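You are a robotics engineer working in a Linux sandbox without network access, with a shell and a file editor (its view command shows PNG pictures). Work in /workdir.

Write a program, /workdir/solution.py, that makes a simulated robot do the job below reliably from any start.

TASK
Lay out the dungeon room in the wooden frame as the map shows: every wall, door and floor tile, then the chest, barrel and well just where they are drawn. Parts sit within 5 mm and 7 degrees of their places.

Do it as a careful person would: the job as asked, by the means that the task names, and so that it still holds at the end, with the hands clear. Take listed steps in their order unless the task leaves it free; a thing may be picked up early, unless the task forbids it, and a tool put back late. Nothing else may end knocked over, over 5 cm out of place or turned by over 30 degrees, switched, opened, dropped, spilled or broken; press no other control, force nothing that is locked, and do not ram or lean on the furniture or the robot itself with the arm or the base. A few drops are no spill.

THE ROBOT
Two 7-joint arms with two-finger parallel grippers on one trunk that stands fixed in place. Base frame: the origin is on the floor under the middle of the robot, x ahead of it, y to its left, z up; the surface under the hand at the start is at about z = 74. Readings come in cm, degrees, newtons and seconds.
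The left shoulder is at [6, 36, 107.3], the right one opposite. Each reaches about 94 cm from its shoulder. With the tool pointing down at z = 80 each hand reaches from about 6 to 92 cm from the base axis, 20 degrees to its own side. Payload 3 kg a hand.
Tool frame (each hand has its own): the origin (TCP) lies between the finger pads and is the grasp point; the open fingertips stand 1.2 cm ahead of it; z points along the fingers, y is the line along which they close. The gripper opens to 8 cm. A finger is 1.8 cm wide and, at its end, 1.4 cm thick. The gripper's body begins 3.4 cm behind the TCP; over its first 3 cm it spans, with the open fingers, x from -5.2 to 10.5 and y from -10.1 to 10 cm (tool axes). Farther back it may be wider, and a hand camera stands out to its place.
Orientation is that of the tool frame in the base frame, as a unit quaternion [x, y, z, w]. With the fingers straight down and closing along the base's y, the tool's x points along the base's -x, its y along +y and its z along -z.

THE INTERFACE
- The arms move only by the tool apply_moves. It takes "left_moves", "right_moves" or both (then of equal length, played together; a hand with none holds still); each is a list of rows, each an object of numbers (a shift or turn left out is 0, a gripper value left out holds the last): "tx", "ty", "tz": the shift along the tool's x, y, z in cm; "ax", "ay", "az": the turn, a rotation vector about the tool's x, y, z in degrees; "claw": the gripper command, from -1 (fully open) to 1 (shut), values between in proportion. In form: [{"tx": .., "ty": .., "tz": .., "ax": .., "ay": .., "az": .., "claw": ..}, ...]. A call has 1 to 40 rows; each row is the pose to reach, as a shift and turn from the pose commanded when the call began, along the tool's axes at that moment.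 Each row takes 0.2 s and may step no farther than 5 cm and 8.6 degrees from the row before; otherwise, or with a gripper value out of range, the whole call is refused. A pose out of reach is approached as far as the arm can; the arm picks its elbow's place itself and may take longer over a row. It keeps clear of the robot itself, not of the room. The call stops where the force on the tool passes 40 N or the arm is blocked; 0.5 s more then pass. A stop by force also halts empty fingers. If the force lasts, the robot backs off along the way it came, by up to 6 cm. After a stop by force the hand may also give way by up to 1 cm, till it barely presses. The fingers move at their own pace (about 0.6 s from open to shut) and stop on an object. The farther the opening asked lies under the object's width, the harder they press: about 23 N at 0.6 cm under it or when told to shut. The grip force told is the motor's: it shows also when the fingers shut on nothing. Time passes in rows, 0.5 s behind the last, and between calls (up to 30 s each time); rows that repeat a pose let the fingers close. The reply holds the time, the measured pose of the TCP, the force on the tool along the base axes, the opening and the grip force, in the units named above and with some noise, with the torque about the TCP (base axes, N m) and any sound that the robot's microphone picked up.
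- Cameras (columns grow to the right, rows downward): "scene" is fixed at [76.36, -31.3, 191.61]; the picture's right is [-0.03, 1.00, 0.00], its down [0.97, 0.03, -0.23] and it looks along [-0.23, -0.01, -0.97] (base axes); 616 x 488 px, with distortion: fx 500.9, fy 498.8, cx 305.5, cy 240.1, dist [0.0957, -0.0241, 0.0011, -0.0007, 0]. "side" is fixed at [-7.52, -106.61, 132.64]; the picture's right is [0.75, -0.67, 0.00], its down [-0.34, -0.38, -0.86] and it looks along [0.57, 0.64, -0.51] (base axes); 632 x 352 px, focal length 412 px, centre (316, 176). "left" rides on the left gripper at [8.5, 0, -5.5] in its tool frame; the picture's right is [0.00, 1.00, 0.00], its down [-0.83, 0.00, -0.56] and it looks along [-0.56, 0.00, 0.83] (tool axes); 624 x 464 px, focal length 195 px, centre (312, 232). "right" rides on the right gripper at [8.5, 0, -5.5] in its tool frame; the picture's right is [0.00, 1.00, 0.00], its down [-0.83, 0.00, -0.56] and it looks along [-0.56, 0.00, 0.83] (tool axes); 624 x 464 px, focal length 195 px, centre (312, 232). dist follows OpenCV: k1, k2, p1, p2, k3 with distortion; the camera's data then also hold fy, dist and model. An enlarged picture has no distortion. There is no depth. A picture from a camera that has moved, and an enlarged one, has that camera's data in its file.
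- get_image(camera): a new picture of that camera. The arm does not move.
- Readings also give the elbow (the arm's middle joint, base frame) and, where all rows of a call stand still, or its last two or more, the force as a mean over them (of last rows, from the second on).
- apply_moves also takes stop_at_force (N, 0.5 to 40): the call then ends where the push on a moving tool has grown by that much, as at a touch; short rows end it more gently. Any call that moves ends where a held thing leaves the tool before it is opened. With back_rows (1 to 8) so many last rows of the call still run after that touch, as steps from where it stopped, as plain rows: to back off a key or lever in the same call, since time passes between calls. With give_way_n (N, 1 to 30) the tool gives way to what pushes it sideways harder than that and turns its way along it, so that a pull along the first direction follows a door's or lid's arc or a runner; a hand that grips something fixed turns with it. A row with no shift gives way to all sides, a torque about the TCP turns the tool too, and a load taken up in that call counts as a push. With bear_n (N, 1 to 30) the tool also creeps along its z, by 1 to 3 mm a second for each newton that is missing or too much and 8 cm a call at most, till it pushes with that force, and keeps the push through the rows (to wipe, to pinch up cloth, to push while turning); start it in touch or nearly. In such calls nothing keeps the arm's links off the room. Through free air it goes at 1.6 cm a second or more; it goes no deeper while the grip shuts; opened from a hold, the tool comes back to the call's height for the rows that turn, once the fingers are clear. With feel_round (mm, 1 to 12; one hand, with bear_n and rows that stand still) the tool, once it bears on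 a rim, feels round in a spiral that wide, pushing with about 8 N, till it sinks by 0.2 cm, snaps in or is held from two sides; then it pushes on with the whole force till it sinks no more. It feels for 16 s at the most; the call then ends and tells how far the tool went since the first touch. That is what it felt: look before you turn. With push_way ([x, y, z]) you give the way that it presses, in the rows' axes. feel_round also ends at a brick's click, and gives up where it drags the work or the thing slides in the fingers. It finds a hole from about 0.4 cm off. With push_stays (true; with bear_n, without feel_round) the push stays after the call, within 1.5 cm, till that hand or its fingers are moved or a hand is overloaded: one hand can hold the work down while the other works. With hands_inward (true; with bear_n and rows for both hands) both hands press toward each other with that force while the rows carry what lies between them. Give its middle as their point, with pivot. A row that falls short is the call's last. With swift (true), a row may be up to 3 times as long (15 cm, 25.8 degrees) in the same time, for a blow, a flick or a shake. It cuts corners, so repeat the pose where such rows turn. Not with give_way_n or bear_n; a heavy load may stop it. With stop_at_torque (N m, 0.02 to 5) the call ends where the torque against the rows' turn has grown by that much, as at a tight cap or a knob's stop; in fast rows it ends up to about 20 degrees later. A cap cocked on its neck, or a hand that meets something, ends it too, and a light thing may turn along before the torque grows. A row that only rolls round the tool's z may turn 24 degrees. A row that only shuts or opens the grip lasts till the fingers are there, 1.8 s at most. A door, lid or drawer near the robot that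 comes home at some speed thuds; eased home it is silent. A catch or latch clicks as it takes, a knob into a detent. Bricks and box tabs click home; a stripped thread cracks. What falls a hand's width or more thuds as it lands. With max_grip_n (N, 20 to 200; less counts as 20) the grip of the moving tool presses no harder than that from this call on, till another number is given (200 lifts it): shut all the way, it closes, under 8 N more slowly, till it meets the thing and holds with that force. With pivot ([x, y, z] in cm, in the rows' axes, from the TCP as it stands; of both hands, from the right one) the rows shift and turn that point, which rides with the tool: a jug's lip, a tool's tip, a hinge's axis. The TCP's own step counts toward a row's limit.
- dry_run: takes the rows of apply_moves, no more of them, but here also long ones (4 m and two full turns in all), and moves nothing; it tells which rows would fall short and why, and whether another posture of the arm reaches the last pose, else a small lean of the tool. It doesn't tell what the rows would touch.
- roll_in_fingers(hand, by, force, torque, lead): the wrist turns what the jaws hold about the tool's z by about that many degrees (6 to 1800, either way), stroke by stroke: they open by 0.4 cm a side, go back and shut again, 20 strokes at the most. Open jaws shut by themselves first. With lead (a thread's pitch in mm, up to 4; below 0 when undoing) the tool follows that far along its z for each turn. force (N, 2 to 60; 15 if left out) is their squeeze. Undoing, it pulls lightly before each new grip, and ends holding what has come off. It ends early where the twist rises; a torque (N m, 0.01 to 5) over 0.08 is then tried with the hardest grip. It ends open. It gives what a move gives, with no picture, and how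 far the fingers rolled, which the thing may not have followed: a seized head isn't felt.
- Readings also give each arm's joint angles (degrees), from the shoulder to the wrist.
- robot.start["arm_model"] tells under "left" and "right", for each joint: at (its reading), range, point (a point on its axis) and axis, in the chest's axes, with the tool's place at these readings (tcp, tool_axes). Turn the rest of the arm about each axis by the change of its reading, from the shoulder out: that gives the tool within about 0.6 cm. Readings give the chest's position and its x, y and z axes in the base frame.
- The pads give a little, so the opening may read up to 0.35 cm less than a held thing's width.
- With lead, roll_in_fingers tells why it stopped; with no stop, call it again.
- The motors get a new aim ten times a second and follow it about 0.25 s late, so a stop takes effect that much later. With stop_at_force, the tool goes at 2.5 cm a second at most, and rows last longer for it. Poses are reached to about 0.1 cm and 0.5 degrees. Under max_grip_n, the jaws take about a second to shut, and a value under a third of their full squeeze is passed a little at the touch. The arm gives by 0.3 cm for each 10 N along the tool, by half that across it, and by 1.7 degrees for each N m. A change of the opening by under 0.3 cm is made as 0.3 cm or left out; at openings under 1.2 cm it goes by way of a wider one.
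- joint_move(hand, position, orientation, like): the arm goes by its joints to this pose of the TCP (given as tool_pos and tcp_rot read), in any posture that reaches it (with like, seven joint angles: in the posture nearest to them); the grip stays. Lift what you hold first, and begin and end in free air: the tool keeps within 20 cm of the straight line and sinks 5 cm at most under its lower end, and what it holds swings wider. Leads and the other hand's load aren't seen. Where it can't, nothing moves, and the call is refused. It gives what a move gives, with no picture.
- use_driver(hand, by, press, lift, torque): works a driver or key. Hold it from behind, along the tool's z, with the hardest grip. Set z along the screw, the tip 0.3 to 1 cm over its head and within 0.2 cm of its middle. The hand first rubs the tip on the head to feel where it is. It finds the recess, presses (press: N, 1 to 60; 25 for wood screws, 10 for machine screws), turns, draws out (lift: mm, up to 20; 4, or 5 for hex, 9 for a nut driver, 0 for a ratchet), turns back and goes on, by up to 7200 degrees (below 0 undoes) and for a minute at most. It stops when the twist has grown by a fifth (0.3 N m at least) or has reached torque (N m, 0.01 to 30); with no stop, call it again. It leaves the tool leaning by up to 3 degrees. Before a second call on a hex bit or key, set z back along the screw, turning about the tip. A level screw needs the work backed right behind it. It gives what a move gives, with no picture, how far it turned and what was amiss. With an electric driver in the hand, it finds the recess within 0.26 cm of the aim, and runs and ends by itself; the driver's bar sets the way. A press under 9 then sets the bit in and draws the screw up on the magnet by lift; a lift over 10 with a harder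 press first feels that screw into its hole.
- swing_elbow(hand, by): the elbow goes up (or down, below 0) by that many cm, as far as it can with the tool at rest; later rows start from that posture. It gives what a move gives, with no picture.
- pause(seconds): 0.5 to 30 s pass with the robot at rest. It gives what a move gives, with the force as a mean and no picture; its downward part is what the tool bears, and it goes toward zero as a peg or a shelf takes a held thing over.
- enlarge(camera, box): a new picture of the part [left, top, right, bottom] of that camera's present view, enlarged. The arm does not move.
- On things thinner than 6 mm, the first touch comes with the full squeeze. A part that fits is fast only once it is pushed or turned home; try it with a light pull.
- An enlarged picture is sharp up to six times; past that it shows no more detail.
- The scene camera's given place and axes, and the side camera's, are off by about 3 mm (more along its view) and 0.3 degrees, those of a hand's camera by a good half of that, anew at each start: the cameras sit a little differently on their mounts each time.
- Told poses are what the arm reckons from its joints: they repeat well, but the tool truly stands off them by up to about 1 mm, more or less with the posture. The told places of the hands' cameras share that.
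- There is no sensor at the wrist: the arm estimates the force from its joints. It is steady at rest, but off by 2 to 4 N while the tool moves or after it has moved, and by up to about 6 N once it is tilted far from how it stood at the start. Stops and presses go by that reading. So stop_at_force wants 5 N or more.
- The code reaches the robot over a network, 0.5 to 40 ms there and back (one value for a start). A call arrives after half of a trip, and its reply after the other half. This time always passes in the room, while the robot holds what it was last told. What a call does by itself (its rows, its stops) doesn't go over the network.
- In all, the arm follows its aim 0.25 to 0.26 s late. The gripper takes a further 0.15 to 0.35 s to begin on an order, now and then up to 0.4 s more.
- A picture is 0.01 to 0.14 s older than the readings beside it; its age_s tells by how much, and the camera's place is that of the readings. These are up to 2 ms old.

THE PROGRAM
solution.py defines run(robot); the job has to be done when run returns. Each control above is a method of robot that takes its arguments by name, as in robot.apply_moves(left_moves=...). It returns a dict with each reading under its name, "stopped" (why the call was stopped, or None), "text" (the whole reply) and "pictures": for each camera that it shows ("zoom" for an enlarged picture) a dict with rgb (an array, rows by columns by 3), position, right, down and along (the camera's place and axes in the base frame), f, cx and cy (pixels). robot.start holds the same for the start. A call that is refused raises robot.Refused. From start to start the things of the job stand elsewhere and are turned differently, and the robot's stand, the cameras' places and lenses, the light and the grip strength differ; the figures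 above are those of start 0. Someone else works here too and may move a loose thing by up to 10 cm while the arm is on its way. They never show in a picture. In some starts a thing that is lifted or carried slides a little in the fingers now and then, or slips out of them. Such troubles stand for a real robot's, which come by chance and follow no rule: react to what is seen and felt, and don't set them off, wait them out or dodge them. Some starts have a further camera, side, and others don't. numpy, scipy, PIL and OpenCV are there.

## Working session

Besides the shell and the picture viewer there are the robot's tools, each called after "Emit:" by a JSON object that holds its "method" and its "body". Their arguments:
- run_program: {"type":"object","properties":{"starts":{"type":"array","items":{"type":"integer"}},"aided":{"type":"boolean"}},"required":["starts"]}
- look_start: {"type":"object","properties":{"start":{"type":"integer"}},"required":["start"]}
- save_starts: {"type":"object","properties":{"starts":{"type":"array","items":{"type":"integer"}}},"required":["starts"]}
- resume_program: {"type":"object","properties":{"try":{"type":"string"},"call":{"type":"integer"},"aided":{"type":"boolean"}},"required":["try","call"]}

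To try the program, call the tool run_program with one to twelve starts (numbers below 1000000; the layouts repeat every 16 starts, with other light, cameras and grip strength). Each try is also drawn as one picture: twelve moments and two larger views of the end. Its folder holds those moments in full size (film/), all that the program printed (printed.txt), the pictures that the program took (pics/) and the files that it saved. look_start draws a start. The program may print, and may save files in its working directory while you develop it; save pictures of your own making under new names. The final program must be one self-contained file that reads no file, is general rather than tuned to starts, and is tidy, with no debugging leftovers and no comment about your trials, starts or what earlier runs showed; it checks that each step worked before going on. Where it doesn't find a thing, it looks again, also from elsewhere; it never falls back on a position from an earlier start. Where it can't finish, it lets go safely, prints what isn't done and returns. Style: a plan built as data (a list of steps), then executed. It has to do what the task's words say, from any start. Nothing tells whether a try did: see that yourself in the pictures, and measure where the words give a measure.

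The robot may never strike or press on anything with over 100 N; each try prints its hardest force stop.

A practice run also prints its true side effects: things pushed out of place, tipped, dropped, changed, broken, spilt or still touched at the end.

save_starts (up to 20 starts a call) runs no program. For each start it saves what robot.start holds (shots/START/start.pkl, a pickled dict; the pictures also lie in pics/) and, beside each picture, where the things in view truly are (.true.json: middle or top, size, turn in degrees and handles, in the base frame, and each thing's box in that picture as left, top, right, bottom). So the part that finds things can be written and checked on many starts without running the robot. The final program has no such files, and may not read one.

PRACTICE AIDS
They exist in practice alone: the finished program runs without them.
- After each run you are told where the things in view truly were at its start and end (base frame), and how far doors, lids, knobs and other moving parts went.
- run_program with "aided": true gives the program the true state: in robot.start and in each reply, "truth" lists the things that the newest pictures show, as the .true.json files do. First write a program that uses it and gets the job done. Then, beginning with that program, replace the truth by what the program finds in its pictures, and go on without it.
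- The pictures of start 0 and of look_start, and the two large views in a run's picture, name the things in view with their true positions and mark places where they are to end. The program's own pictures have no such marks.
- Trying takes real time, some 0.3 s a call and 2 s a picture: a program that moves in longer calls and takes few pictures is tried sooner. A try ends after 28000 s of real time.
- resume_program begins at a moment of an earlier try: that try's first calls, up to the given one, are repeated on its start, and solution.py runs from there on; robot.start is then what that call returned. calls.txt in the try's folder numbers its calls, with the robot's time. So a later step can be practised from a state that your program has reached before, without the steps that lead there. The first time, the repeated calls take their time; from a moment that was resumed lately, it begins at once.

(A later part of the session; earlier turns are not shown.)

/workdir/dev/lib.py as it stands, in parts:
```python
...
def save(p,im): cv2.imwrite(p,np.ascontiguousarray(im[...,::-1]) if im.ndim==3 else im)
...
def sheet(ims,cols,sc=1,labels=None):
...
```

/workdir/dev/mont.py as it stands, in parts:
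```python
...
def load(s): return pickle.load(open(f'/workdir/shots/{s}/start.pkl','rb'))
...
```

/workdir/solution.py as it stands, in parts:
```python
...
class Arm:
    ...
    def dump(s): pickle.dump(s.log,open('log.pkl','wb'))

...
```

View /workdir/dev/a.png

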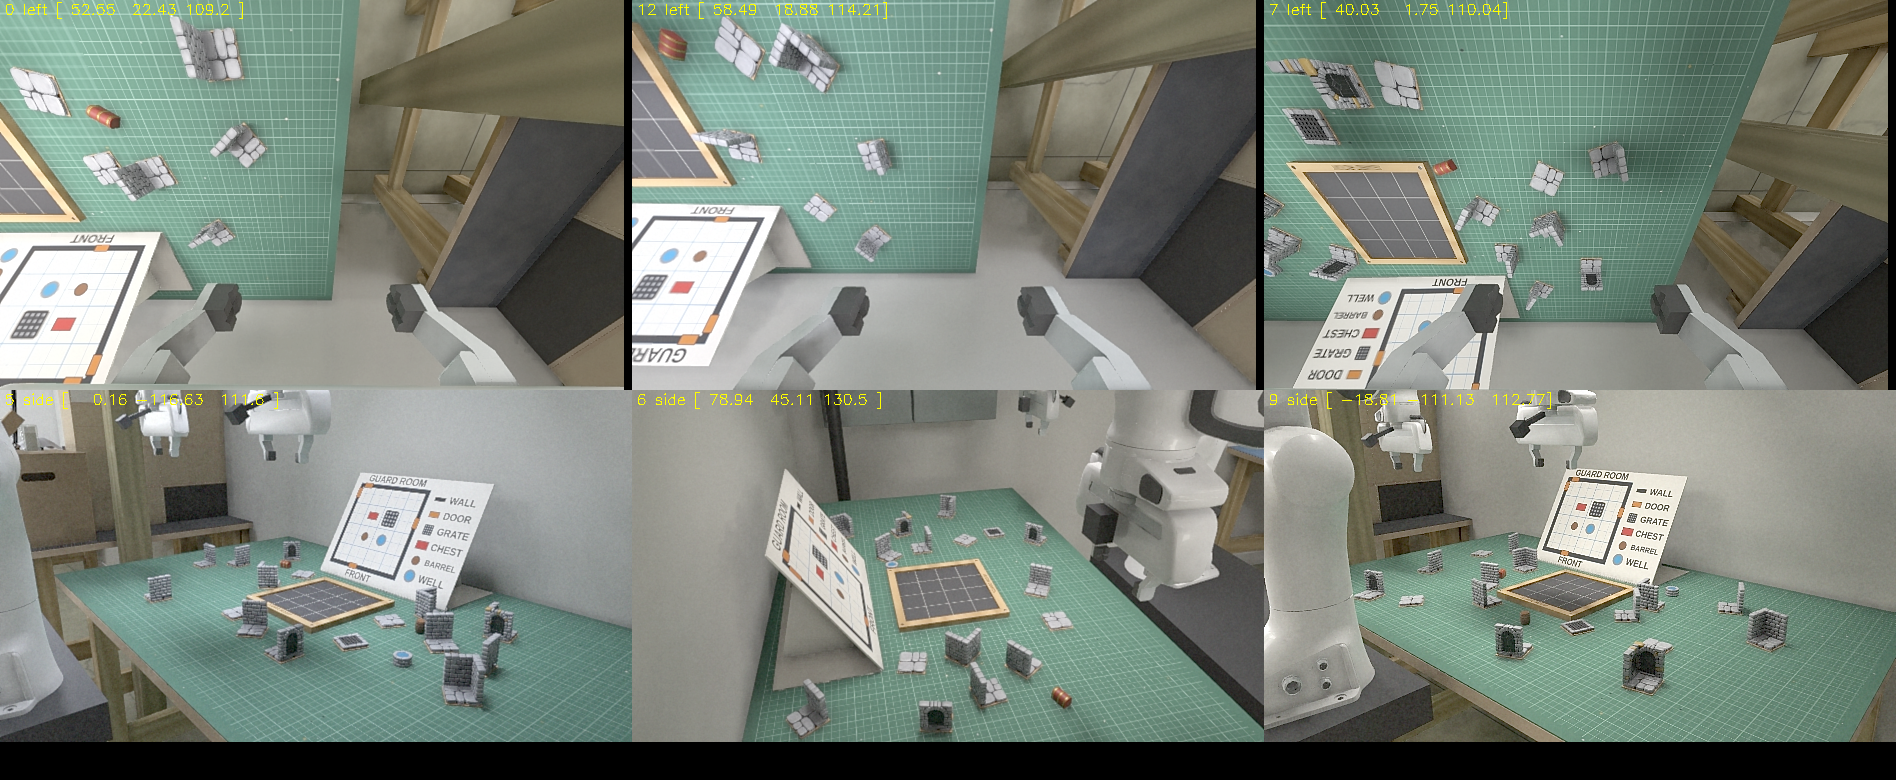

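```bash
mkdir -p /workdir/src; cd /workdir; cat > src/a_base.py <<'E'
"""Lay out the dungeon room in the wooden frame as the map shows it.

The right hand does the work and its camera does the looking. The program measures the frame,
reads the map, builds a list of steps from it and executes them, checking each one by sight.
Lengths are in cm, angles in degrees, poses are 4 x 4 matrices in the base frame.
"""

import itertools
from dataclasses import dataclass, field
from functools import cached_property

import cv2
import numpy as np
from scipy.ndimage import gaussian_filter1d
from scipy.optimize import least_squares
from scipy.spatial.transform import Rotation


class Trouble(Exception):
    """A step went wrong in a way that a new look and a new attempt may mend."""


class Stuck(Exception):
    """The job cannot go on."""


# ---------------------------------------------------------------------------- geometry

UP = np.array([0.0, 0.0, 1.0])


def shifted(x=0.0, y=0.0, z=0.0, turn=(0.0, 0.0, 0.0)):
    """A pose from a shift and a rotation vector."""
    pose = np.eye(4)
    pose[:3, :3] = cv2.Rodrigues(np.radians(np.asarray(turn, float)))[0]
    pose[:3, 3] = x, y, z
    return pose


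def upright(x=0.0, y=0.0, z=0.0, yaw=0.0):
    return shifted(x, y, z, (0.0, 0.0, yaw))


def raised(pose, height):
    return shifted(z=height) @ pose


def inverse(pose):
    back = np.eye(4)
    back[:3, :3] = pose[:3, :3].T
    back[:3, 3] = -pose[:3, 3] @ pose[:3, :3]
    return back


def carried(pose, points):
    return np.asarray(points) @ pose[:3, :3].T + pose[:3, 3]


def turn_of(pose):
    return Rotation.from_matrix(pose[:3, :3]).as_rotvec(degrees=True)


def yaw_of(pose):
    return np.degrees(np.arctan2(pose[1, 0] - pose[0, 1], pose[0, 0] + pose[1, 1]))


def tilt_of(pose):
    return np.degrees(np.arccos(np.clip(pose[2, 2], -1, 1)))


def wrapped(angle, period=360.0):
    return (angle + period / 2) % period - period / 2


def length(vector):
    return np.linalg.norm(vector, axis=-1)


def unit(vector):
    return vector / (length(vector)[..., None] + 1e-12)


def spaced(low, high, step):
    return np.linspace(low, high, int(np.ceil((high - low) / step - 1e-9)) + 1)


def lattice(*axes):
    return np.stack(np.meshgrid(*axes, indexing="ij"), -1).reshape(-1, len(axes))


def box(xs, ys, zs):
    """A box as its lowest and its highest corner."""
    return np.array([sorted(xs), sorted(ys), sorted(zs)], float).T


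def corners(block, bevel=0.0):
    """The vertices of a box whose edges are bevelled."""
    if not bevel:
        return lattice(*block.T)
    insets = [np.outer([1, -1], 1 - axis) * bevel for axis in np.eye(3)]
    return np.vstack([lattice(*(block + inset).T) for inset in insets])


def surface(block, step):
    points = lattice(*(spaced(low, high, step) for low, high in block.T))
    return points[(np.isclose(points, block[0]) | np.isclose(points, block[1])).any(1)]


def gap_to_boxes(points, blocks):
    """The least distance from the points to any of the boxes; negative inside."""
    if not len(points):
        return np.inf
    beyond = np.maximum(blocks[:, None, 0] - points, points - blocks[:, None, 1])
    return (length(np.maximum(beyond, 0)) + np.minimum(beyond.max(-1), 0)).min()


def revolved(profile):
    angles = np.radians(np.arange(0, 360, 15))
    return np.array([(r * np.cos(a), r * np.sin(a), z) for r, z in profile for a in angles])

E
cat > src/b_models.py <<'E'

# ---------------------------------------------------------------------------- the things

CELLS = 4
CELL = 5.17                 # pitch of the frame's grid
FRAME_INNER = 10.35         # half widths of the frame; its origin is the middle of its floor
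FRAME_OUTER = 11.95
FRAME_FLOOR = 0.97          # above the table
RIM = 0.6                   # above the frame's floor
PLAN_SIDE = 24.1            # the square plan on the map; the map's origin is its middle
BOARD = box((-14.3, 27.9), (-15.1, 15.1), (-0.5, 0.0))
TABLE_ABOUT = 74.0

TILE = 5.08
HALF = TILE / 2
PAVING = 0.9
WALL_TOP = 5.9
WALL_MIDDLE = 1.95
WALL_THICK = 1.08

PLATE = box((-HALF, HALF), (-HALF, HALF), (0.0, 0.25))
FLOOR = box((-HALF, HALF), (-HALF, HALF), (0.0, PAVING))
NORTH_WALL = box((-HALF, HALF), (1.41, 2.49), (0.0, WALL_TOP))
WEST_WALL = box((-2.49, -1.41), (-HALF, HALF), (0.0, WALL_TOP))
STONES = box((-2.5, 2.5), (-2.5, 2.5), (0.1, PAVING))
NORTH_STONES = box((-2.47, 2.47), (1.41, 2.49), (0.6, WALL_TOP))
WEST_STONES = box((-2.49, -1.41), (-2.47, 2.47), (0.6, WALL_TOP))


@dataclass(eq=False)
class Form:
    """The shape of a piece, with its origin under its middle."""
    name: str
    blocks: list            # boxes that enclose it
    solids: list            # convex parts that make its outline in a picture
    period: float           # the least turn about the vertical that leaves it alike; 0 if round
    pinches: list           # how it is best held: (x, y, z of the TCP, closing direction, width)

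    @cached_property
    def points(self):
        return np.vstack([surface(block, 0.65) for block in self.blocks])

    @cached_property
    def height(self):
        return max(block[1, 2] for block in self.blocks)


PAVED = [corners(PLATE), corners(STONES, 0.2)]
FLAT = Form("flat", [FLOOR], PAVED, 90, [(0, 0, 1.4, 0, TILE), (0, 0, 1.4, 90, TILE)])
STRAIGHT = Form("straight", [FLOOR, NORTH_WALL], PAVED + [corners(NORTH_STONES, 0.15)], 360,
                [(0, WALL_MIDDLE, 5.1, 90, WALL_THICK)])
CORNER = Form("corner", [FLOOR, NORTH_WALL, WEST_WALL],
              STRAIGHT.solids + [corners(WEST_STONES, 0.15)], 360,
              [(0.4, WALL_MIDDLE, 5.1, 90, WALL_THICK), (-WALL_MIDDLE, -0.4, 5.1, 0, WALL_THICK)])
LID = [(x, 0.9 * np.cos(a), 1.2 + 0.9 * np.sin(a))
       for x in (-1.45, 1.45) for a in np.linspace(0, np.pi, 9)]
CHEST = Form("chest", [box((-1.45, 1.45), (-0.9, 0.9), (0, 2.1))],
             [np.vstack([lattice((-1.45, 1.45), (-0.9, 0.9), (0,)), LID])], 180,
             [(0, 0, 1.95, 0, 2.9), (0, 0, 1.95, 90, 1.8)])
BARREL = Form("barrel", [box((-1, 1), (-1, 1), (0, 2.5))],
              [revolved([(0.8, 0), (0.95, 0.6), (1.0, 1.25), (0.95, 1.9), (0.8, 2.5)])], 0,
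              [(0, 0, 2.0, turn, 2.0) for turn in range(0, 180, 30)])
WELL = Form("well", [box((-1.4, 1.4), (-1.4, 1.4), (0, 1.8))],
            [revolved([(1.3, 0), (1.4, 0.2), (1.4, 1.6), (1.28, 1.8)])], 0,
            [(0, 0, 1.95, turn, 2.8) for turn in range(0, 180, 30)])

FORMS = {"flagstone": FLAT, "grate": FLAT, "wall": STRAIGHT, "door": STRAIGHT,
         "corner": CORNER, "door corner": CORNER, "chest": CHEST, "barrel": BARREL, "well": WELL}
PROPS = ("chest", "barrel", "well")


@dataclass(eq=False)
class Piece:
    kind: str
    pose: np.ndarray

    @property
    def form(self):
        return FORMS[self.kind]

    @property
    def place(self):
        return self.pose[:3, 3]

    @property
    def points(self):
        return carried(self.pose, self.form.points)

    @property
    def solids(self):
        return [carried(self.pose, solid) for solid in self.form.solids]


# ---------------------------------------------------------------------------- the hand

TIP = 1.2                   # the fingertips stand this far ahead of the TCP
WIDE_OPEN = 8.0
FINGERS_DOWN = shifted(turn=(0, 180, 0))
HAND_BODY = [box((-2.1, 2.1), (-9.4, 9.4), (-11.6, -3.4)),
             box((-2.1, 2.1), (-10.2, 10.2), (-11.6, -4.1)),
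             box((7.2, 10.9), (-1.5, 1.5), (-8.5, -4.9)),
             box((2.0, 8.0), (-0.7, 0.7), (-10.0, -6.7)),
             box((-5.3, -2.1), (-2.0, 2.0), (-8.3, -4.4)),
             box((-3.0, 3.0), (-9.0, 9.0), (-15.5, -11.0)),
             box((-4.3, 4.3), (-4.3, 4.3), (-26.0, -11.0))]


def finger_boxes(opening):
    parts = [(0.95, 0.0, 1.45, -0.65, TIP), (1.05, 0.8, 2.0, -1.5, -0.6),
             (1.1, 1.05, 2.55, -3.4, -1.5)]
    return [box((-half, half), (side * (opening / 2 + inner), side * (opening / 2 + outer)), span)
            for half, inner, outer, *span in parts for side in (-1, 1)]


def hand_pose(place, yaw=0.0, lean=0.0):
    """Fingers down; at yaw 0 the camera is on the robot's side and a lean lifts the fingers away."""
    return upright(*place, yaw) @ FINGERS_DOWN @ shifted(turn=(0, -lean, 0))

E
cat > src/c_arm.py <<'E'

class Arm:
    """Moves one hand to poses in the base frame."""

    UPPER, LOWER = 32.66, 39.28         # from the shoulder to the elbow, and on to the wrist
    WRIST_BACK, WRIST_ASIDE = 20.7, 8.8
    ROLL_MIDDLE, ROLL_RANGE = 45.0, 153.0

    def __init__(self, robot, hand):
        self.robot, self.hand = robot, hand
        chest = np.array(robot.start["chest position"])
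        self.shoulder = chest + robot.start["arm_model"][hand]["point"][1]
        self.note(robot.start)

    def note(self, reply):
        self.pose = np.eye(4)
        self.pose[:3, :3] = Rotation.from_quat(reply[self.hand + "_tcp_rot"]).as_matrix()
        self.pose[:3, 3] = reply[self.hand + "_tool_pos"]
        self.opening = reply[self.hand + "_opening"]
        self.joints = reply[self.hand + "_joint angles"]
        self.reply = reply
        return reply["stopped"]

    def bearing(self, place):
        return np.degrees(np.arctan2(place[1] - self.shoulder[1], place[0] - self.shoulder[0]))

    def around(self, radius, bearing, z):
        """The point at this distance and bearing from the shoulder."""
        return carried(upright(*self.shoulder[:2], z, bearing), (radius, 0.0, 0.0))

    def angles(self, pose):
        """The hand's lean as a level rotation vector, and its yaw as the last joint can wind it."""
        turn = pose @ FINGERS_DOWN
        middle = self.bearing(pose[:3, 3]) + self.ROLL_MIDDLE
        yaw = middle + wrapped(yaw_of(turn) - middle)
        return np.r_[turn_of(turn @ upright(yaw=-yaw))[:2], yaw]

    def wrist(self, pose):
        back = carried(pose, (0.0, 0.0, -self.WRIST_BACK))
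        inward = self.shoulder - back
        return back + self.WRIST_ASIDE * unit(inward - pose[:3, 2] * (inward @ pose[:3, 2]))

    def stretch_left(self, pose):
        return self.UPPER + self.LOWER - length(self.wrist(pose) - self.shoulder)

    def roll_left(self, pose):
        roll = self.angles(pose)[2] - self.bearing(pose[:3, 3]) - self.ROLL_MIDDLE
        return self.ROLL_RANGE - abs(roll)

    def path(self, start, goal, step=4.5):
        """Poses on the straight way from start to goal, close enough to be rows."""
        first, last = self.angles(start), self.angles(goal)
        shift = goal[:3, 3] - start[:3, 3]
        count = int(np.ceil(max(length(shift) / step, length(last - first) / 7.8, 1)))
        poses = []
        for part in np.arange(1, count + 1) / count:
            lean_x, lean_y, yaw = first + (last - first) * part
            leaning = shifted(*(start[:3, 3] + shift * part), (lean_x, lean_y, 0.0))
            poses.append(leaning @ upright(yaw=yaw) @ FINGERS_DOWN)
        return poses

    def rows(self, poses, opening=None):
        rows = []
        for pose in poses:
            step = inverse(self.pose) @ pose
            values = np.r_[step[:3, 3], turn_of(step)].tolist()
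            rows.append(dict(zip(("tx", "ty", "tz", "ax", "ay", "az"), values)))
            if opening is not None:
                rows[-1]["claw"] = float(np.clip(1 - 2 * opening / WIDE_OPEN, -1, 1))
        return {self.hand + "_moves": rows}

    def move(self, *goals, opening=None, step=4.5, **options):
        """Go through the goals, resting briefly at each. Returns why it stopped early, or None."""
        poses, start = [], self.pose
        for goal in goals:
            poses += self.path(start, goal, step) + [goal]
            start = goal
        for first in range(0, len(poses), 40):
            batch = poses[first:first + 40]
            stopped = self.note(self.robot.apply_moves(**self.rows(batch, opening), **options))
            miss = inverse(batch[-1]) @ self.pose
            if stopped:
                return stopped
            if length(miss[:3, 3]) > 0.4 or length(turn_of(miss)) > 2.0:
                return "fell short"
        return None

    def grip(self, opening):
        rows = self.rows([self.pose], opening)
        return self.note(self.robot.apply_moves(**rows))

    def square_elbow(self):
        """Bring the elbow back over the arm's line if it has wandered to one side."""
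        across = unit(np.cross(self.wrist(self.pose) - self.shoulder, UP))
        if abs((self.reply[self.hand + "_elbow"] - self.shoulder) @ across) > 7.0:
            self.note(self.robot.swing_elbow(hand=self.hand, by=15))

E
cat > src/d_view.py <<'E'

# ---------------------------------------------------------------------------- pictures

def sample(layer, pixels, outside=0.0):
    """The layer's values at pixel positions of any shape."""
    flat = np.asarray(pixels, np.float32).reshape(-1, 2)
    padded = np.zeros((-(-max(len(flat), 1) // 1024) * 1024, 2), np.float32)
    padded[:len(flat)] = np.clip(flat, -1e4, 1e4)
    values = cv2.remap(layer, padded.reshape(-1, 1024, 2), None, cv2.INTER_LINEAR,
                       borderValue=(outside,) * 3)
    values = values.reshape(-1, *layer.shape[2:])[:len(flat)]
    return values.reshape(np.shape(pixels)[:-1] + layer.shape[2:])


def blurred(layer, sigma):
    return cv2.GaussianBlur(layer, (0, 0), sigma)


def disc(radius):
    return cv2.getStructuringElement(cv2.MORPH_ELLIPSE, (2 * int(radius) + 1,) * 2)


def blobs(mask, least_area):
    """The connected parts of a mask, largest first."""
    count, labels, stats, _ = cv2.connectedComponentsWithStats(mask.astype(np.uint8))
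    order = sorted(range(1, count), key=lambda label: -stats[label, 4])
    return [labels == label for label in order if stats[label, 4] >= least_area]


def camera_pose(picture):
    pose = np.eye(4)
    pose[:3] = np.column_stack([picture[key] for key in ("right", "down", "along", "position")])
    return pose


class View:
    """A picture of the hand camera, with the geometry to measure in it."""

    def __init__(self, picture, eye, opening):
        self.rgb = np.asarray(picture["rgb"], np.float32)
        self.size = np.array(self.rgb.shape[1::-1])
        self.focal = picture["f"]
        self.centre = np.array([picture["cx"], picture["cy"]]) - 0.5
        self.told = camera_pose(picture)
        self.hand = self.told @ inverse(eye.mount)
        self.pose = self.told @ eye.correction
        self.opening = opening

    @property
    def place(self):
        return self.pose[:3, 3]

    def depth(self, points):
        return (points - self.place) @ self.pose[:3, 2]

    def project(self, points):
        local = (points - self.place) @ self.pose[:3, :3]
        return self.focal * local[..., :2] / np.maximum(local[..., 2:], 0.2) + self.centre

    def rays(self, pixels):
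        return np.insert((pixels - self.centre) / self.focal, 2, 1.0, axis=-1) @ self.pose[:3, :3].T

    def on_level(self, pixels, z):
        rays = self.rays(pixels)
        return self.place + rays * ((z - self.place[2]) / np.minimum(rays[..., 2:], -0.02))

    def scale(self, point):
        """Pixels per cm at this point."""
        return self.focal / max(self.depth(point), 1.0)

    def cover(self, solids):
        """The mask of the pixels on which these convex bodies lie."""
        mask = np.zeros(self.rgb.shape[:2], np.uint8)
        for solid in solids:
            if (self.depth(solid) > 0.2).any():
                hull = cv2.convexHull(self.project(solid).astype(np.float32))
                cv2.fillConvexPoly(mask, np.round(hull * 16).astype(np.int32), 1, shift=4)
        return mask

    @cached_property
    def clear(self):
        """1 where the hand does not hide the scene."""
        grow = np.array([[-0.15], [0.15]])
        parts = finger_boxes(self.opening) + [box((-2.1, 2.1), (-10.2, 10.2), (-7.0, -3.4))]
        hidden = self.cover([carried(self.hand, corners(part + grow)) for part in parts])
        return 1 - hidden.astype(np.float32)

    @cached_property
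    def logs(self):
        return np.log(blurred(self.rgb, 0.8) + 6).transpose(2, 0, 1)

    @cached_property
    def solid(self):
        """0 on the green mat and 1 on anything else, with soft edges."""
        red, green, blue = self.logs
        greenness = green - (red + blue) / 2
        likely = (greenness > 0.15) & (green - red > 0.22)
        level = np.median(greenness[likely]) if likely.mean() > 0.05 else 0.29
        margin = np.minimum.reduce([greenness - level + 0.14, 0.7 * (green - red - 0.14),
                                    green - blue + 0.02])
        solid = np.clip(0.5 - margin / 0.2, 0, 1).astype(np.float32)
        count, labels, stats, _ = cv2.connectedComponentsWithStats((solid < 0.5).astype(np.uint8),
                                                                   connectivity=4)
        # Doors are dark green, so dark green islands count as solid.
        shade = np.bincount(labels.ravel(), green.ravel(), count) / np.maximum(stats[:, 4], 1)
        small = stats[:, 4] < 0.06 * solid.size
        islands = (small & (shade < np.log(50))) | (stats[:, 4] < 25)
        islands[0] = False
        solid[cv2.dilate(islands[labels].astype(np.uint8), disc(1)) > 0] = 1
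        return solid

    def across(self, layer, pixels, normals, reach):
        """Profiles of a layer through the pixels, along their normals, in half pixels."""
        steps = np.arange(-np.ceil(reach), np.ceil(reach) + 0.1, 0.5)
        return steps, sample(layer, pixels[:, None] + steps[:, None] * normals[:, None], np.nan)


class Eye:
    """The camera on a hand. Its told pose is a little off; correction makes up for that."""

    def __init__(self, robot, arm):
        self.robot, self.arm = robot, arm
        self.whole = robot.start["pictures"][arm.hand]
        self.mount = inverse(arm.pose) @ camera_pose(self.whole)
        self.correction = np.eye(4)

    def look(self, points=None):
        """A picture, enlarged to the given points or to all that lies beyond the fingers."""
        size = np.array(self.whole["rgb"].shape[1::-1])
        if points is None:
            low, high = size * (0.165, 0.0), size * (0.835, 0.67)
        else:
            local = carried(inverse(self.arm.pose @ self.mount), points)
            pixels = self.whole["f"] * local[:, :2] / np.maximum(local[:, 2:], 0.2)
            pixels += self.whole["cx"], self.whole["cy"]
            half = size / 2 * np.clip((np.ptp(pixels, axis=0) / size).max(), 1 / 6, 1)
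            middle = np.clip((pixels.min(0) + pixels.max(0)) / 2, half, size - half)
            low, high = middle - half, middle + half
        bounds = np.round(np.r_[low, high]).astype(int).tolist()
        reply = self.robot.enlarge(camera=self.arm.hand, box=bounds)
        return View(reply["pictures"]["zoom"], self, self.arm.opening)

E
cat > src/e_frame.py <<'E'

# ---------------------------------------------------------------------------- frame and map

def find_frame(view):
    """The frame's rough pose from its ring of pale wood, or None."""
    red, green, blue = view.logs
    wood = (red - blue > 0.35) & (red - green > 0.03) & (red > np.log(45)) & (view.clear > 0)
    top = TABLE_ABOUT + FRAME_FLOOR + RIM
    for blob in blobs(cv2.morphologyEx(wood.astype(np.uint8), cv2.MORPH_OPEN, disc(1)), 300)[:6]:
        points = view.on_level(np.argwhere(blob)[:, ::-1].astype(float), top)
        middle, sides, yaw = cv2.minAreaRect(points[:, :2].astype(np.float32))
        if np.abs(np.subtract(sides, 2 * FRAME_OUTER)).max() < 1.8:
            return upright(*middle, top - RIM, wrapped(yaw, 90))
    return None


def frame_lines():
    """The frame's edges and grid lines as (points, direction across, slope of the brightness)."""
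    along = np.linspace(-1, 1, 40)
    lines = []
    for side in range(4):
        turn = upright(yaw=90 * side)
        marks = [(FRAME_OUTER, 11.0, RIM, -1), (FRAME_INNER, 9.8, RIM, 1)]
        marks += [(index * CELL, 9.3, 0.0, 0) for index in (-1, 0, 1) if side < 2]
        for offset, half, z, slope in marks:
            lines.append((carried(turn, lattice([offset], along * half, [z])), turn[:3, 0], slope))
    return lines


def match_line(view, points, direction, slope, reach):
    """Where an edge (slope +1, -1) or a bright line (slope 0) lies, near the points."""
    pixels = view.project(points)
    normal = unit((pixels[-1] - pixels[0])[::-1] * (-1, 1))
    span = (view.project(points + reach * direction) - pixels) @ normal
    normals = np.tile(normal * np.sign(np.median(span)), (len(points), 1))
    steps, values = view.across(view.rgb[..., 0].copy(), pixels, normals, np.abs(span).max() + 5)
    seen = np.isfinite(values).all(1) & (sample(view.clear, pixels) > 0.99)
    seen &= view.depth(points) > 5
    values = np.nan_to_num(values)
    strength = (gaussian_filter1d(values, 2.0, axis=1, order=1) * slope if slope
                else -gaussian_filter1d(values, 2.5, axis=1, order=2) * 3)
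    near = np.abs(steps) <= np.maximum(np.abs(span), 2)[:, None]
    best = np.where(near, strength, -np.inf).argmax(1)
    before, peak, after = (strength[np.arange(len(best)), best + k] for k in (-1, 0, 1))
    offset = steps[best] + np.clip((before - after) / (before - 2 * peak + after - 1e-6), -2, 2) / 4
    seen &= peak > 1.0
    return seen, pixels + offset[:, None] * normals, normals


def calibrate(views, frame):
    """Fit the frame's pose and the camera's correction to the views. Also gives the misfit."""
    def unpack(values):
        correction = shifted(*values[4:7], values[7:])
        for view in views:
            view.pose = view.told @ correction
        return frame @ upright(*values[:4]), correction

    def misfit(values):
        pose, _ = unpack(values)
        offsets = [((view.project(carried(pose, points)) - pixels) * normals).sum(1)
                   for view, points, pixels, normals in matches]
        return np.concatenate(offsets + [values[4:7] / 0.2, values[7:] / 0.2])

    values = np.zeros(10)
    for reach in (0.8, 0.4, 0.2, 0.12):
        pose, _ = unpack(values)
        matches = []
        for view, (points, direction, slope) in itertools.product(views, frame_lines()):
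            seen, pixels, normals = match_line(view, carried(pose, points),
                                               pose[:3, :3] @ direction, slope, reach)
            matches.append((view, points[seen], pixels[seen], normals[seen]))
        values = least_squares(misfit, values, loss="cauchy", f_scale=0.4 + 2 * reach).x
    return *unpack(values), np.median(np.abs(misfit(values)))


PLAN_CORNERS = np.array([(-1, 1, 0), (1, 1, 0), (1, -1, 0), (-1, -1, 0)]) * PLAN_SIDE / 2


def find_board(view):
    """The map's pose from the dark outline of its plan, or None. Its x is right and its y up."""
    red, _, blue = view.logs
    paper = cv2.dilate(blue, disc(view.focal / 30))
    ink = (blue < paper - 0.6) & (paper > np.log(80)) & (view.solid > 0.5) & (view.clear > 0)
    for blob in blobs(ink, 400)[:8]:
        hull = cv2.convexHull(np.argwhere(blob)[:, ::-1].astype(np.float32))
        quad = cv2.approxPolyDP(hull, 0.02 * cv2.arcLength(hull, True), True)[:, 0]
        if len(quad) != 4 or not 0.1 < blob.sum() / cv2.contourArea(hull) < 0.4:
            continue
        quad = sharpened_quad(quad, blob)
        quad = np.roll(quad, -np.argmax([view.rays(quad[k] / 2 + quad[(k + 1) % 4] / 2)[2]
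                                         for k in range(4)]), axis=0)
        _, turn, shift = cv2.solvePnP(PLAN_CORNERS, (quad - view.centre) / view.focal, np.eye(3),
                                      None, flags=cv2.SOLVEPNP_IPPE_SQUARE)
        board = view.pose @ shifted(*shift.ravel(), np.degrees(turn.ravel()))
        foot = carried(board, (0.0, BOARD[0, 1], 0.0))
        error = length(view.project(carried(board, PLAN_CORNERS)) - quad).max()
        if error < 3 and abs(foot[2] - TABLE_ABOUT) < 3 and 30 < tilt_of(board) < 95:
            return board
    return None


def sharpened_quad(quad, blob):
    """The corners of a blob, clockwise in the picture, from lines fitted to its four sides."""
    outline = max(cv2.findContours(blob.astype(np.uint8), cv2.RETR_EXTERNAL,
                                   cv2.CHAIN_APPROX_NONE)[0], key=len)[:, 0].astype(np.float32)
    quad = quad[np.argsort(np.arctan2(*(quad - quad.mean(0)).T[::-1]))]
    lines = []
    for start, end in zip(quad, np.roll(quad, -1, axis=0)):
        normal = unit((end - start)[::-1] * (1, -1))
        near = outline[np.abs((outline - start) @ normal) < 5]
        dx, dy, x, y = cv2.fitLine(near, cv2.DIST_L1, 0, 0.01, 0.01).ravel()
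        lines.append((dy, -dx, dx * y - dy * x))
    meets = np.cross(np.roll(lines, 1, axis=0), lines).astype(float)
    return meets[:, :2] / meets[:, 2:]


@dataclass
class Drawing:
    """What the map shows, in the frame's axes: x away from the robot and y to its left."""
    doors: set = field(default_factory=set)     # (row, column) of the cells with a door
    grates: set = field(default_factory=set)
    props: dict = field(default_factory=dict)   # kind: (x, y, yaw)


def read_map(view, board):
    """The Drawing on the map, or None if part of it is hidden or makes no sense."""
    side = 60 * CELLS
    steps = ((np.arange(side) + 0.5) / side - 0.5) * PLAN_SIDE
    rows, columns = np.meshgrid(steps, steps, indexing="ij")
    pixels = view.project(carried(board, np.stack([-columns, rows, 0 * rows], -1)))
    if sample(view.clear, pixels).mean() < 0.995:
        return None
    rgb = sample(view.rgb, pixels) + 6
    rgb /= np.median(rgb, axis=(0, 1))
    red, green, blue = np.log(rgb).transpose(2, 0, 1)
    inner = np.maximum(abs(rows), abs(columns)) < 0.44 * PLAN_SIDE
    warm = red - blue > 0.4
    marks = {"chest": inner & warm & (red - green > 0.85),
             "barrel": inner & warm & (red - green < 0.7),
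             "well": inner & (blue - red > 0.55)}
    dark = inner & (rgb.max(2) < 0.5) & ~warm

    def opened(mask):
        return cv2.morphologyEx(mask.astype(np.uint8), cv2.MORPH_OPEN, disc(3))

    def cell(blob):
        return tuple((np.argwhere(blob).mean(0) * CELLS // side).astype(int).tolist())

    drawing = Drawing()
    drawing.doors = {cell(blob) for blob in blobs(opened(warm & ~inner), 120)}
    drawing.grates = {cell(blob) for blob in blobs(dark, 600)}
    for kind, mask in marks.items():
        found = blobs(opened(mask), 150)
        if len(found) != 1:
            return None
        points = (np.argwhere(found[0]) + 0.5 - side / 2) / side * CELLS * CELL
        axis = np.linalg.eigh(np.cov(points.T))[1][:, 1]
        yaw = np.degrees(np.arctan2(axis[1], axis[0])) if FORMS[kind].period else 0.0
        drawing.props[kind] = (*points.mean(0), yaw)
    return drawing

E
cat > dev/collect.py <<'E'

import pickle
def run(robot):
    left=Arm(robot,'left'); arm=Arm(robot,'right'); eye=Eye(robot,arm); log=[]
    out=open('log.txt','w')
    def P(*a): print(*a,file=out,flush=True)
    def shot(tag,pts=None):
        v=eye.look(pts); log.append(dict(tag=tag,pic=dict(rgb=v.rgb.astype(np.uint8),f=v.focal,cx=v.centre[0]+.5,cy=v.centre[1]+.5,right=v.told[:3,0],down=v.told[:3,1],along=v.told[:3,2],position=v.told[:3,3]),opening=arm.opening,hand=arm.pose)); return v
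    def go(T):
        r=arm.move(T); P(T[:3,3].round(1),arm.angles(T).round(),r,arm.joints,arm.reply['right_elbow']); j=arm.joints; arm.square_elbow()
        if j!=arm.joints: P('   swung',arm.joints,arm.reply['right_elbow'],(arm.pose[:3,3]-T[:3,3]).round(2),arm.reply['text'].split('clock')[0])
    P(left.move(hand_pose((32,min(left.pose[1,3],20),112)),hand_pose((30,34,112))),left.joints)
    go(hand_pose((48,-36,102))); v=shot('first')
    frame=find_frame(v); P(frame.round(2)); views=[v]
    rim=carried(frame,corners(box((-12.5,12.5),(-12.5,12.5),(0,.6))))
    for yaw in (-90,180,90,0):
        go(frame@hand_pose((0,0,14),yaw)); views.append(shot('cal',rim))
    go(frame@hand_pose((-4,0,13),0,-28)); views.append(shot('cal',rim))
    go(frame@hand_pose((-5,6,29),0,40)); v=shot('map'); views.append(v)
    frame,eye.correction,mis=calibrate(views,frame); P(frame.round(3),eye.correction[:3,3].round(3),turn_of(eye.correction).round(3),mis)
    board=find_board(v); P(board)
    if board is not None:
        v=shot('map2',carried(board,PLAN_CORNERS*1.15)); board=find_board(v); P(board.round(3),read_map(v,board))
    for r,b,t in [(38,48,0),(38,0,0),(38,-50,0),(64,-36,0),(62,0,0),(64,30,0),(72,33,180),(72,14,180),(72,-18,180),(72,-37,180)]:
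        go(hand_pose(arm.around(r,b,100),b+t)); shot('survey')
    go(hand_pose(arm.around(55,0,100)))
    pickle.dump(dict(log=log,mount=eye.mount,frame=frame,board=board,correction=eye.correction),open('log.pkl','wb'))
    print('ok')
E
cat src/[a-e]_*.py dev/collect.py > solution.py; cat src/[a-e]_*.py > dev/core.py
cat > dev/t6.py <<'E'
import sys; sys.path.insert(0,'dev')
from core import *
import pickle, lib
np.set_printoptions(suppress=True,linewidth=200)
class E: pass
L=pickle.load(open('runs/004_start0/log.pkl','rb'))
eye=E(); eye.mount=shifted(8.5,0,-5.56); eye.mount[:3,:3]=np.array([[0,1,0],[-.8273,0,-.5618],[-.5618,0,.8273]]).T; eye.correction=np.eye(4)
V=[View(l['pic'],eye,8) for l in L]
f=find_frame(V[2]); print(f)
f,c,m=calibrate(V[:5]+V[24:27],f); print(f.round(3),c[:3,3],turn_of(c),m)
b=find_board(V[26]); print(b.round(2)); print(read_map(V[26],b))
for s in range(16):
    d=pickle.load(open(f'shots/{s}/start.pkl','rb')); v=View(d['pictures']['right'],eye,8); f=find_frame(v); print(s,None if f is None else (f[:2,3].round(1),yaw_of(f).round(1)),end='; ')
lib.save('dev/a.png',lib.sheet([(v.rgb*(.4+.6*v.clear[...,None])).astype(np.uint8),(v.solid*255).astype(np.uint8),(V[16].solid*255).astype(np.uint8)],3,.8))
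E
python3 dev/t6.py
```

```text
[[  0.99999999  -0.00016836   0.          60.967659  ]
 [  0.00016836   0.99999999   0.         -36.80886078]
 [  0.           0.           1.          74.97      ]
 [  0.           0.           0.           1.        ]]
[[  1.     -0.001   0.     61.138]
 [  0.001   1.      0.    -36.942]
 [  0.      0.      1.     74.97 ]
 [  0.      0.      0.      1.   ]] [-0.10539133  0.08524282 -0.08355642] [-0.06920887 -0.01350383 -0.0425297 ] 0.190161902669423
[[  0.01   0.5   -0.87  84.1 ]
 [ -1.     0.01  -0.01 -24.64]
 [ -0.     0.87   0.5   87.54]
 [  0.     0.     0.     1.  ]]
Drawing(doors={(0, 2), (3, 3), (2, 0)}, grates={(2, 1)}, props={'chest': (np.float64(2.606849404761905), np.float64(2.598386607142857), np.float64(90.24668659023138)), 'barrel': (np.float64(-2.5847696078431373), np.float64(2.5797009803921562), 0.0), 'well': (np.float64(-2.5876544233807266), np.float64(-2.5952093206951026), 0.0)})
0 (array([ 60.7, -36.8]), np.float64(0.0)); 1 (array([ 66., -37.]), np.float64(-0.1)); 2 (array([ 61.1, -36.8]), np.float64(0.1)); 3 (array([ 60.8, -31.8]), np.float64(-0.0)); 4 (array([ 61.1, -37. ]), np.float64(0.0)); 5 (array([ 66., -37.]), np.float64(-0.0)); 6 (array([ 60.5, -37.4]), np.float64(0.0)); 7 (array([ 61.2, -37.1]), np.float64(-0.2)); 8 (array([ 61.1, -36.8]), np.float64(-0.1)); 9 (array([ 61.1, -36.9]), np.float64(-0.1)); 10 (array([ 61.1, -36.8]), np.float64(-0.0)); 11 (array([ 61.1, -37. ]), np.float64(-0.1)); 12 (array([ 61.1, -37.2]), np.float64(0.0)); 13 (array([ 61.1, -37. ]), np.float64(-0.0)); 14 (array([ 61. , -31.9]), np.float64(-0.0)); 15 (array([ 60.8, -37.1]), np.float64(0.0)); 
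```

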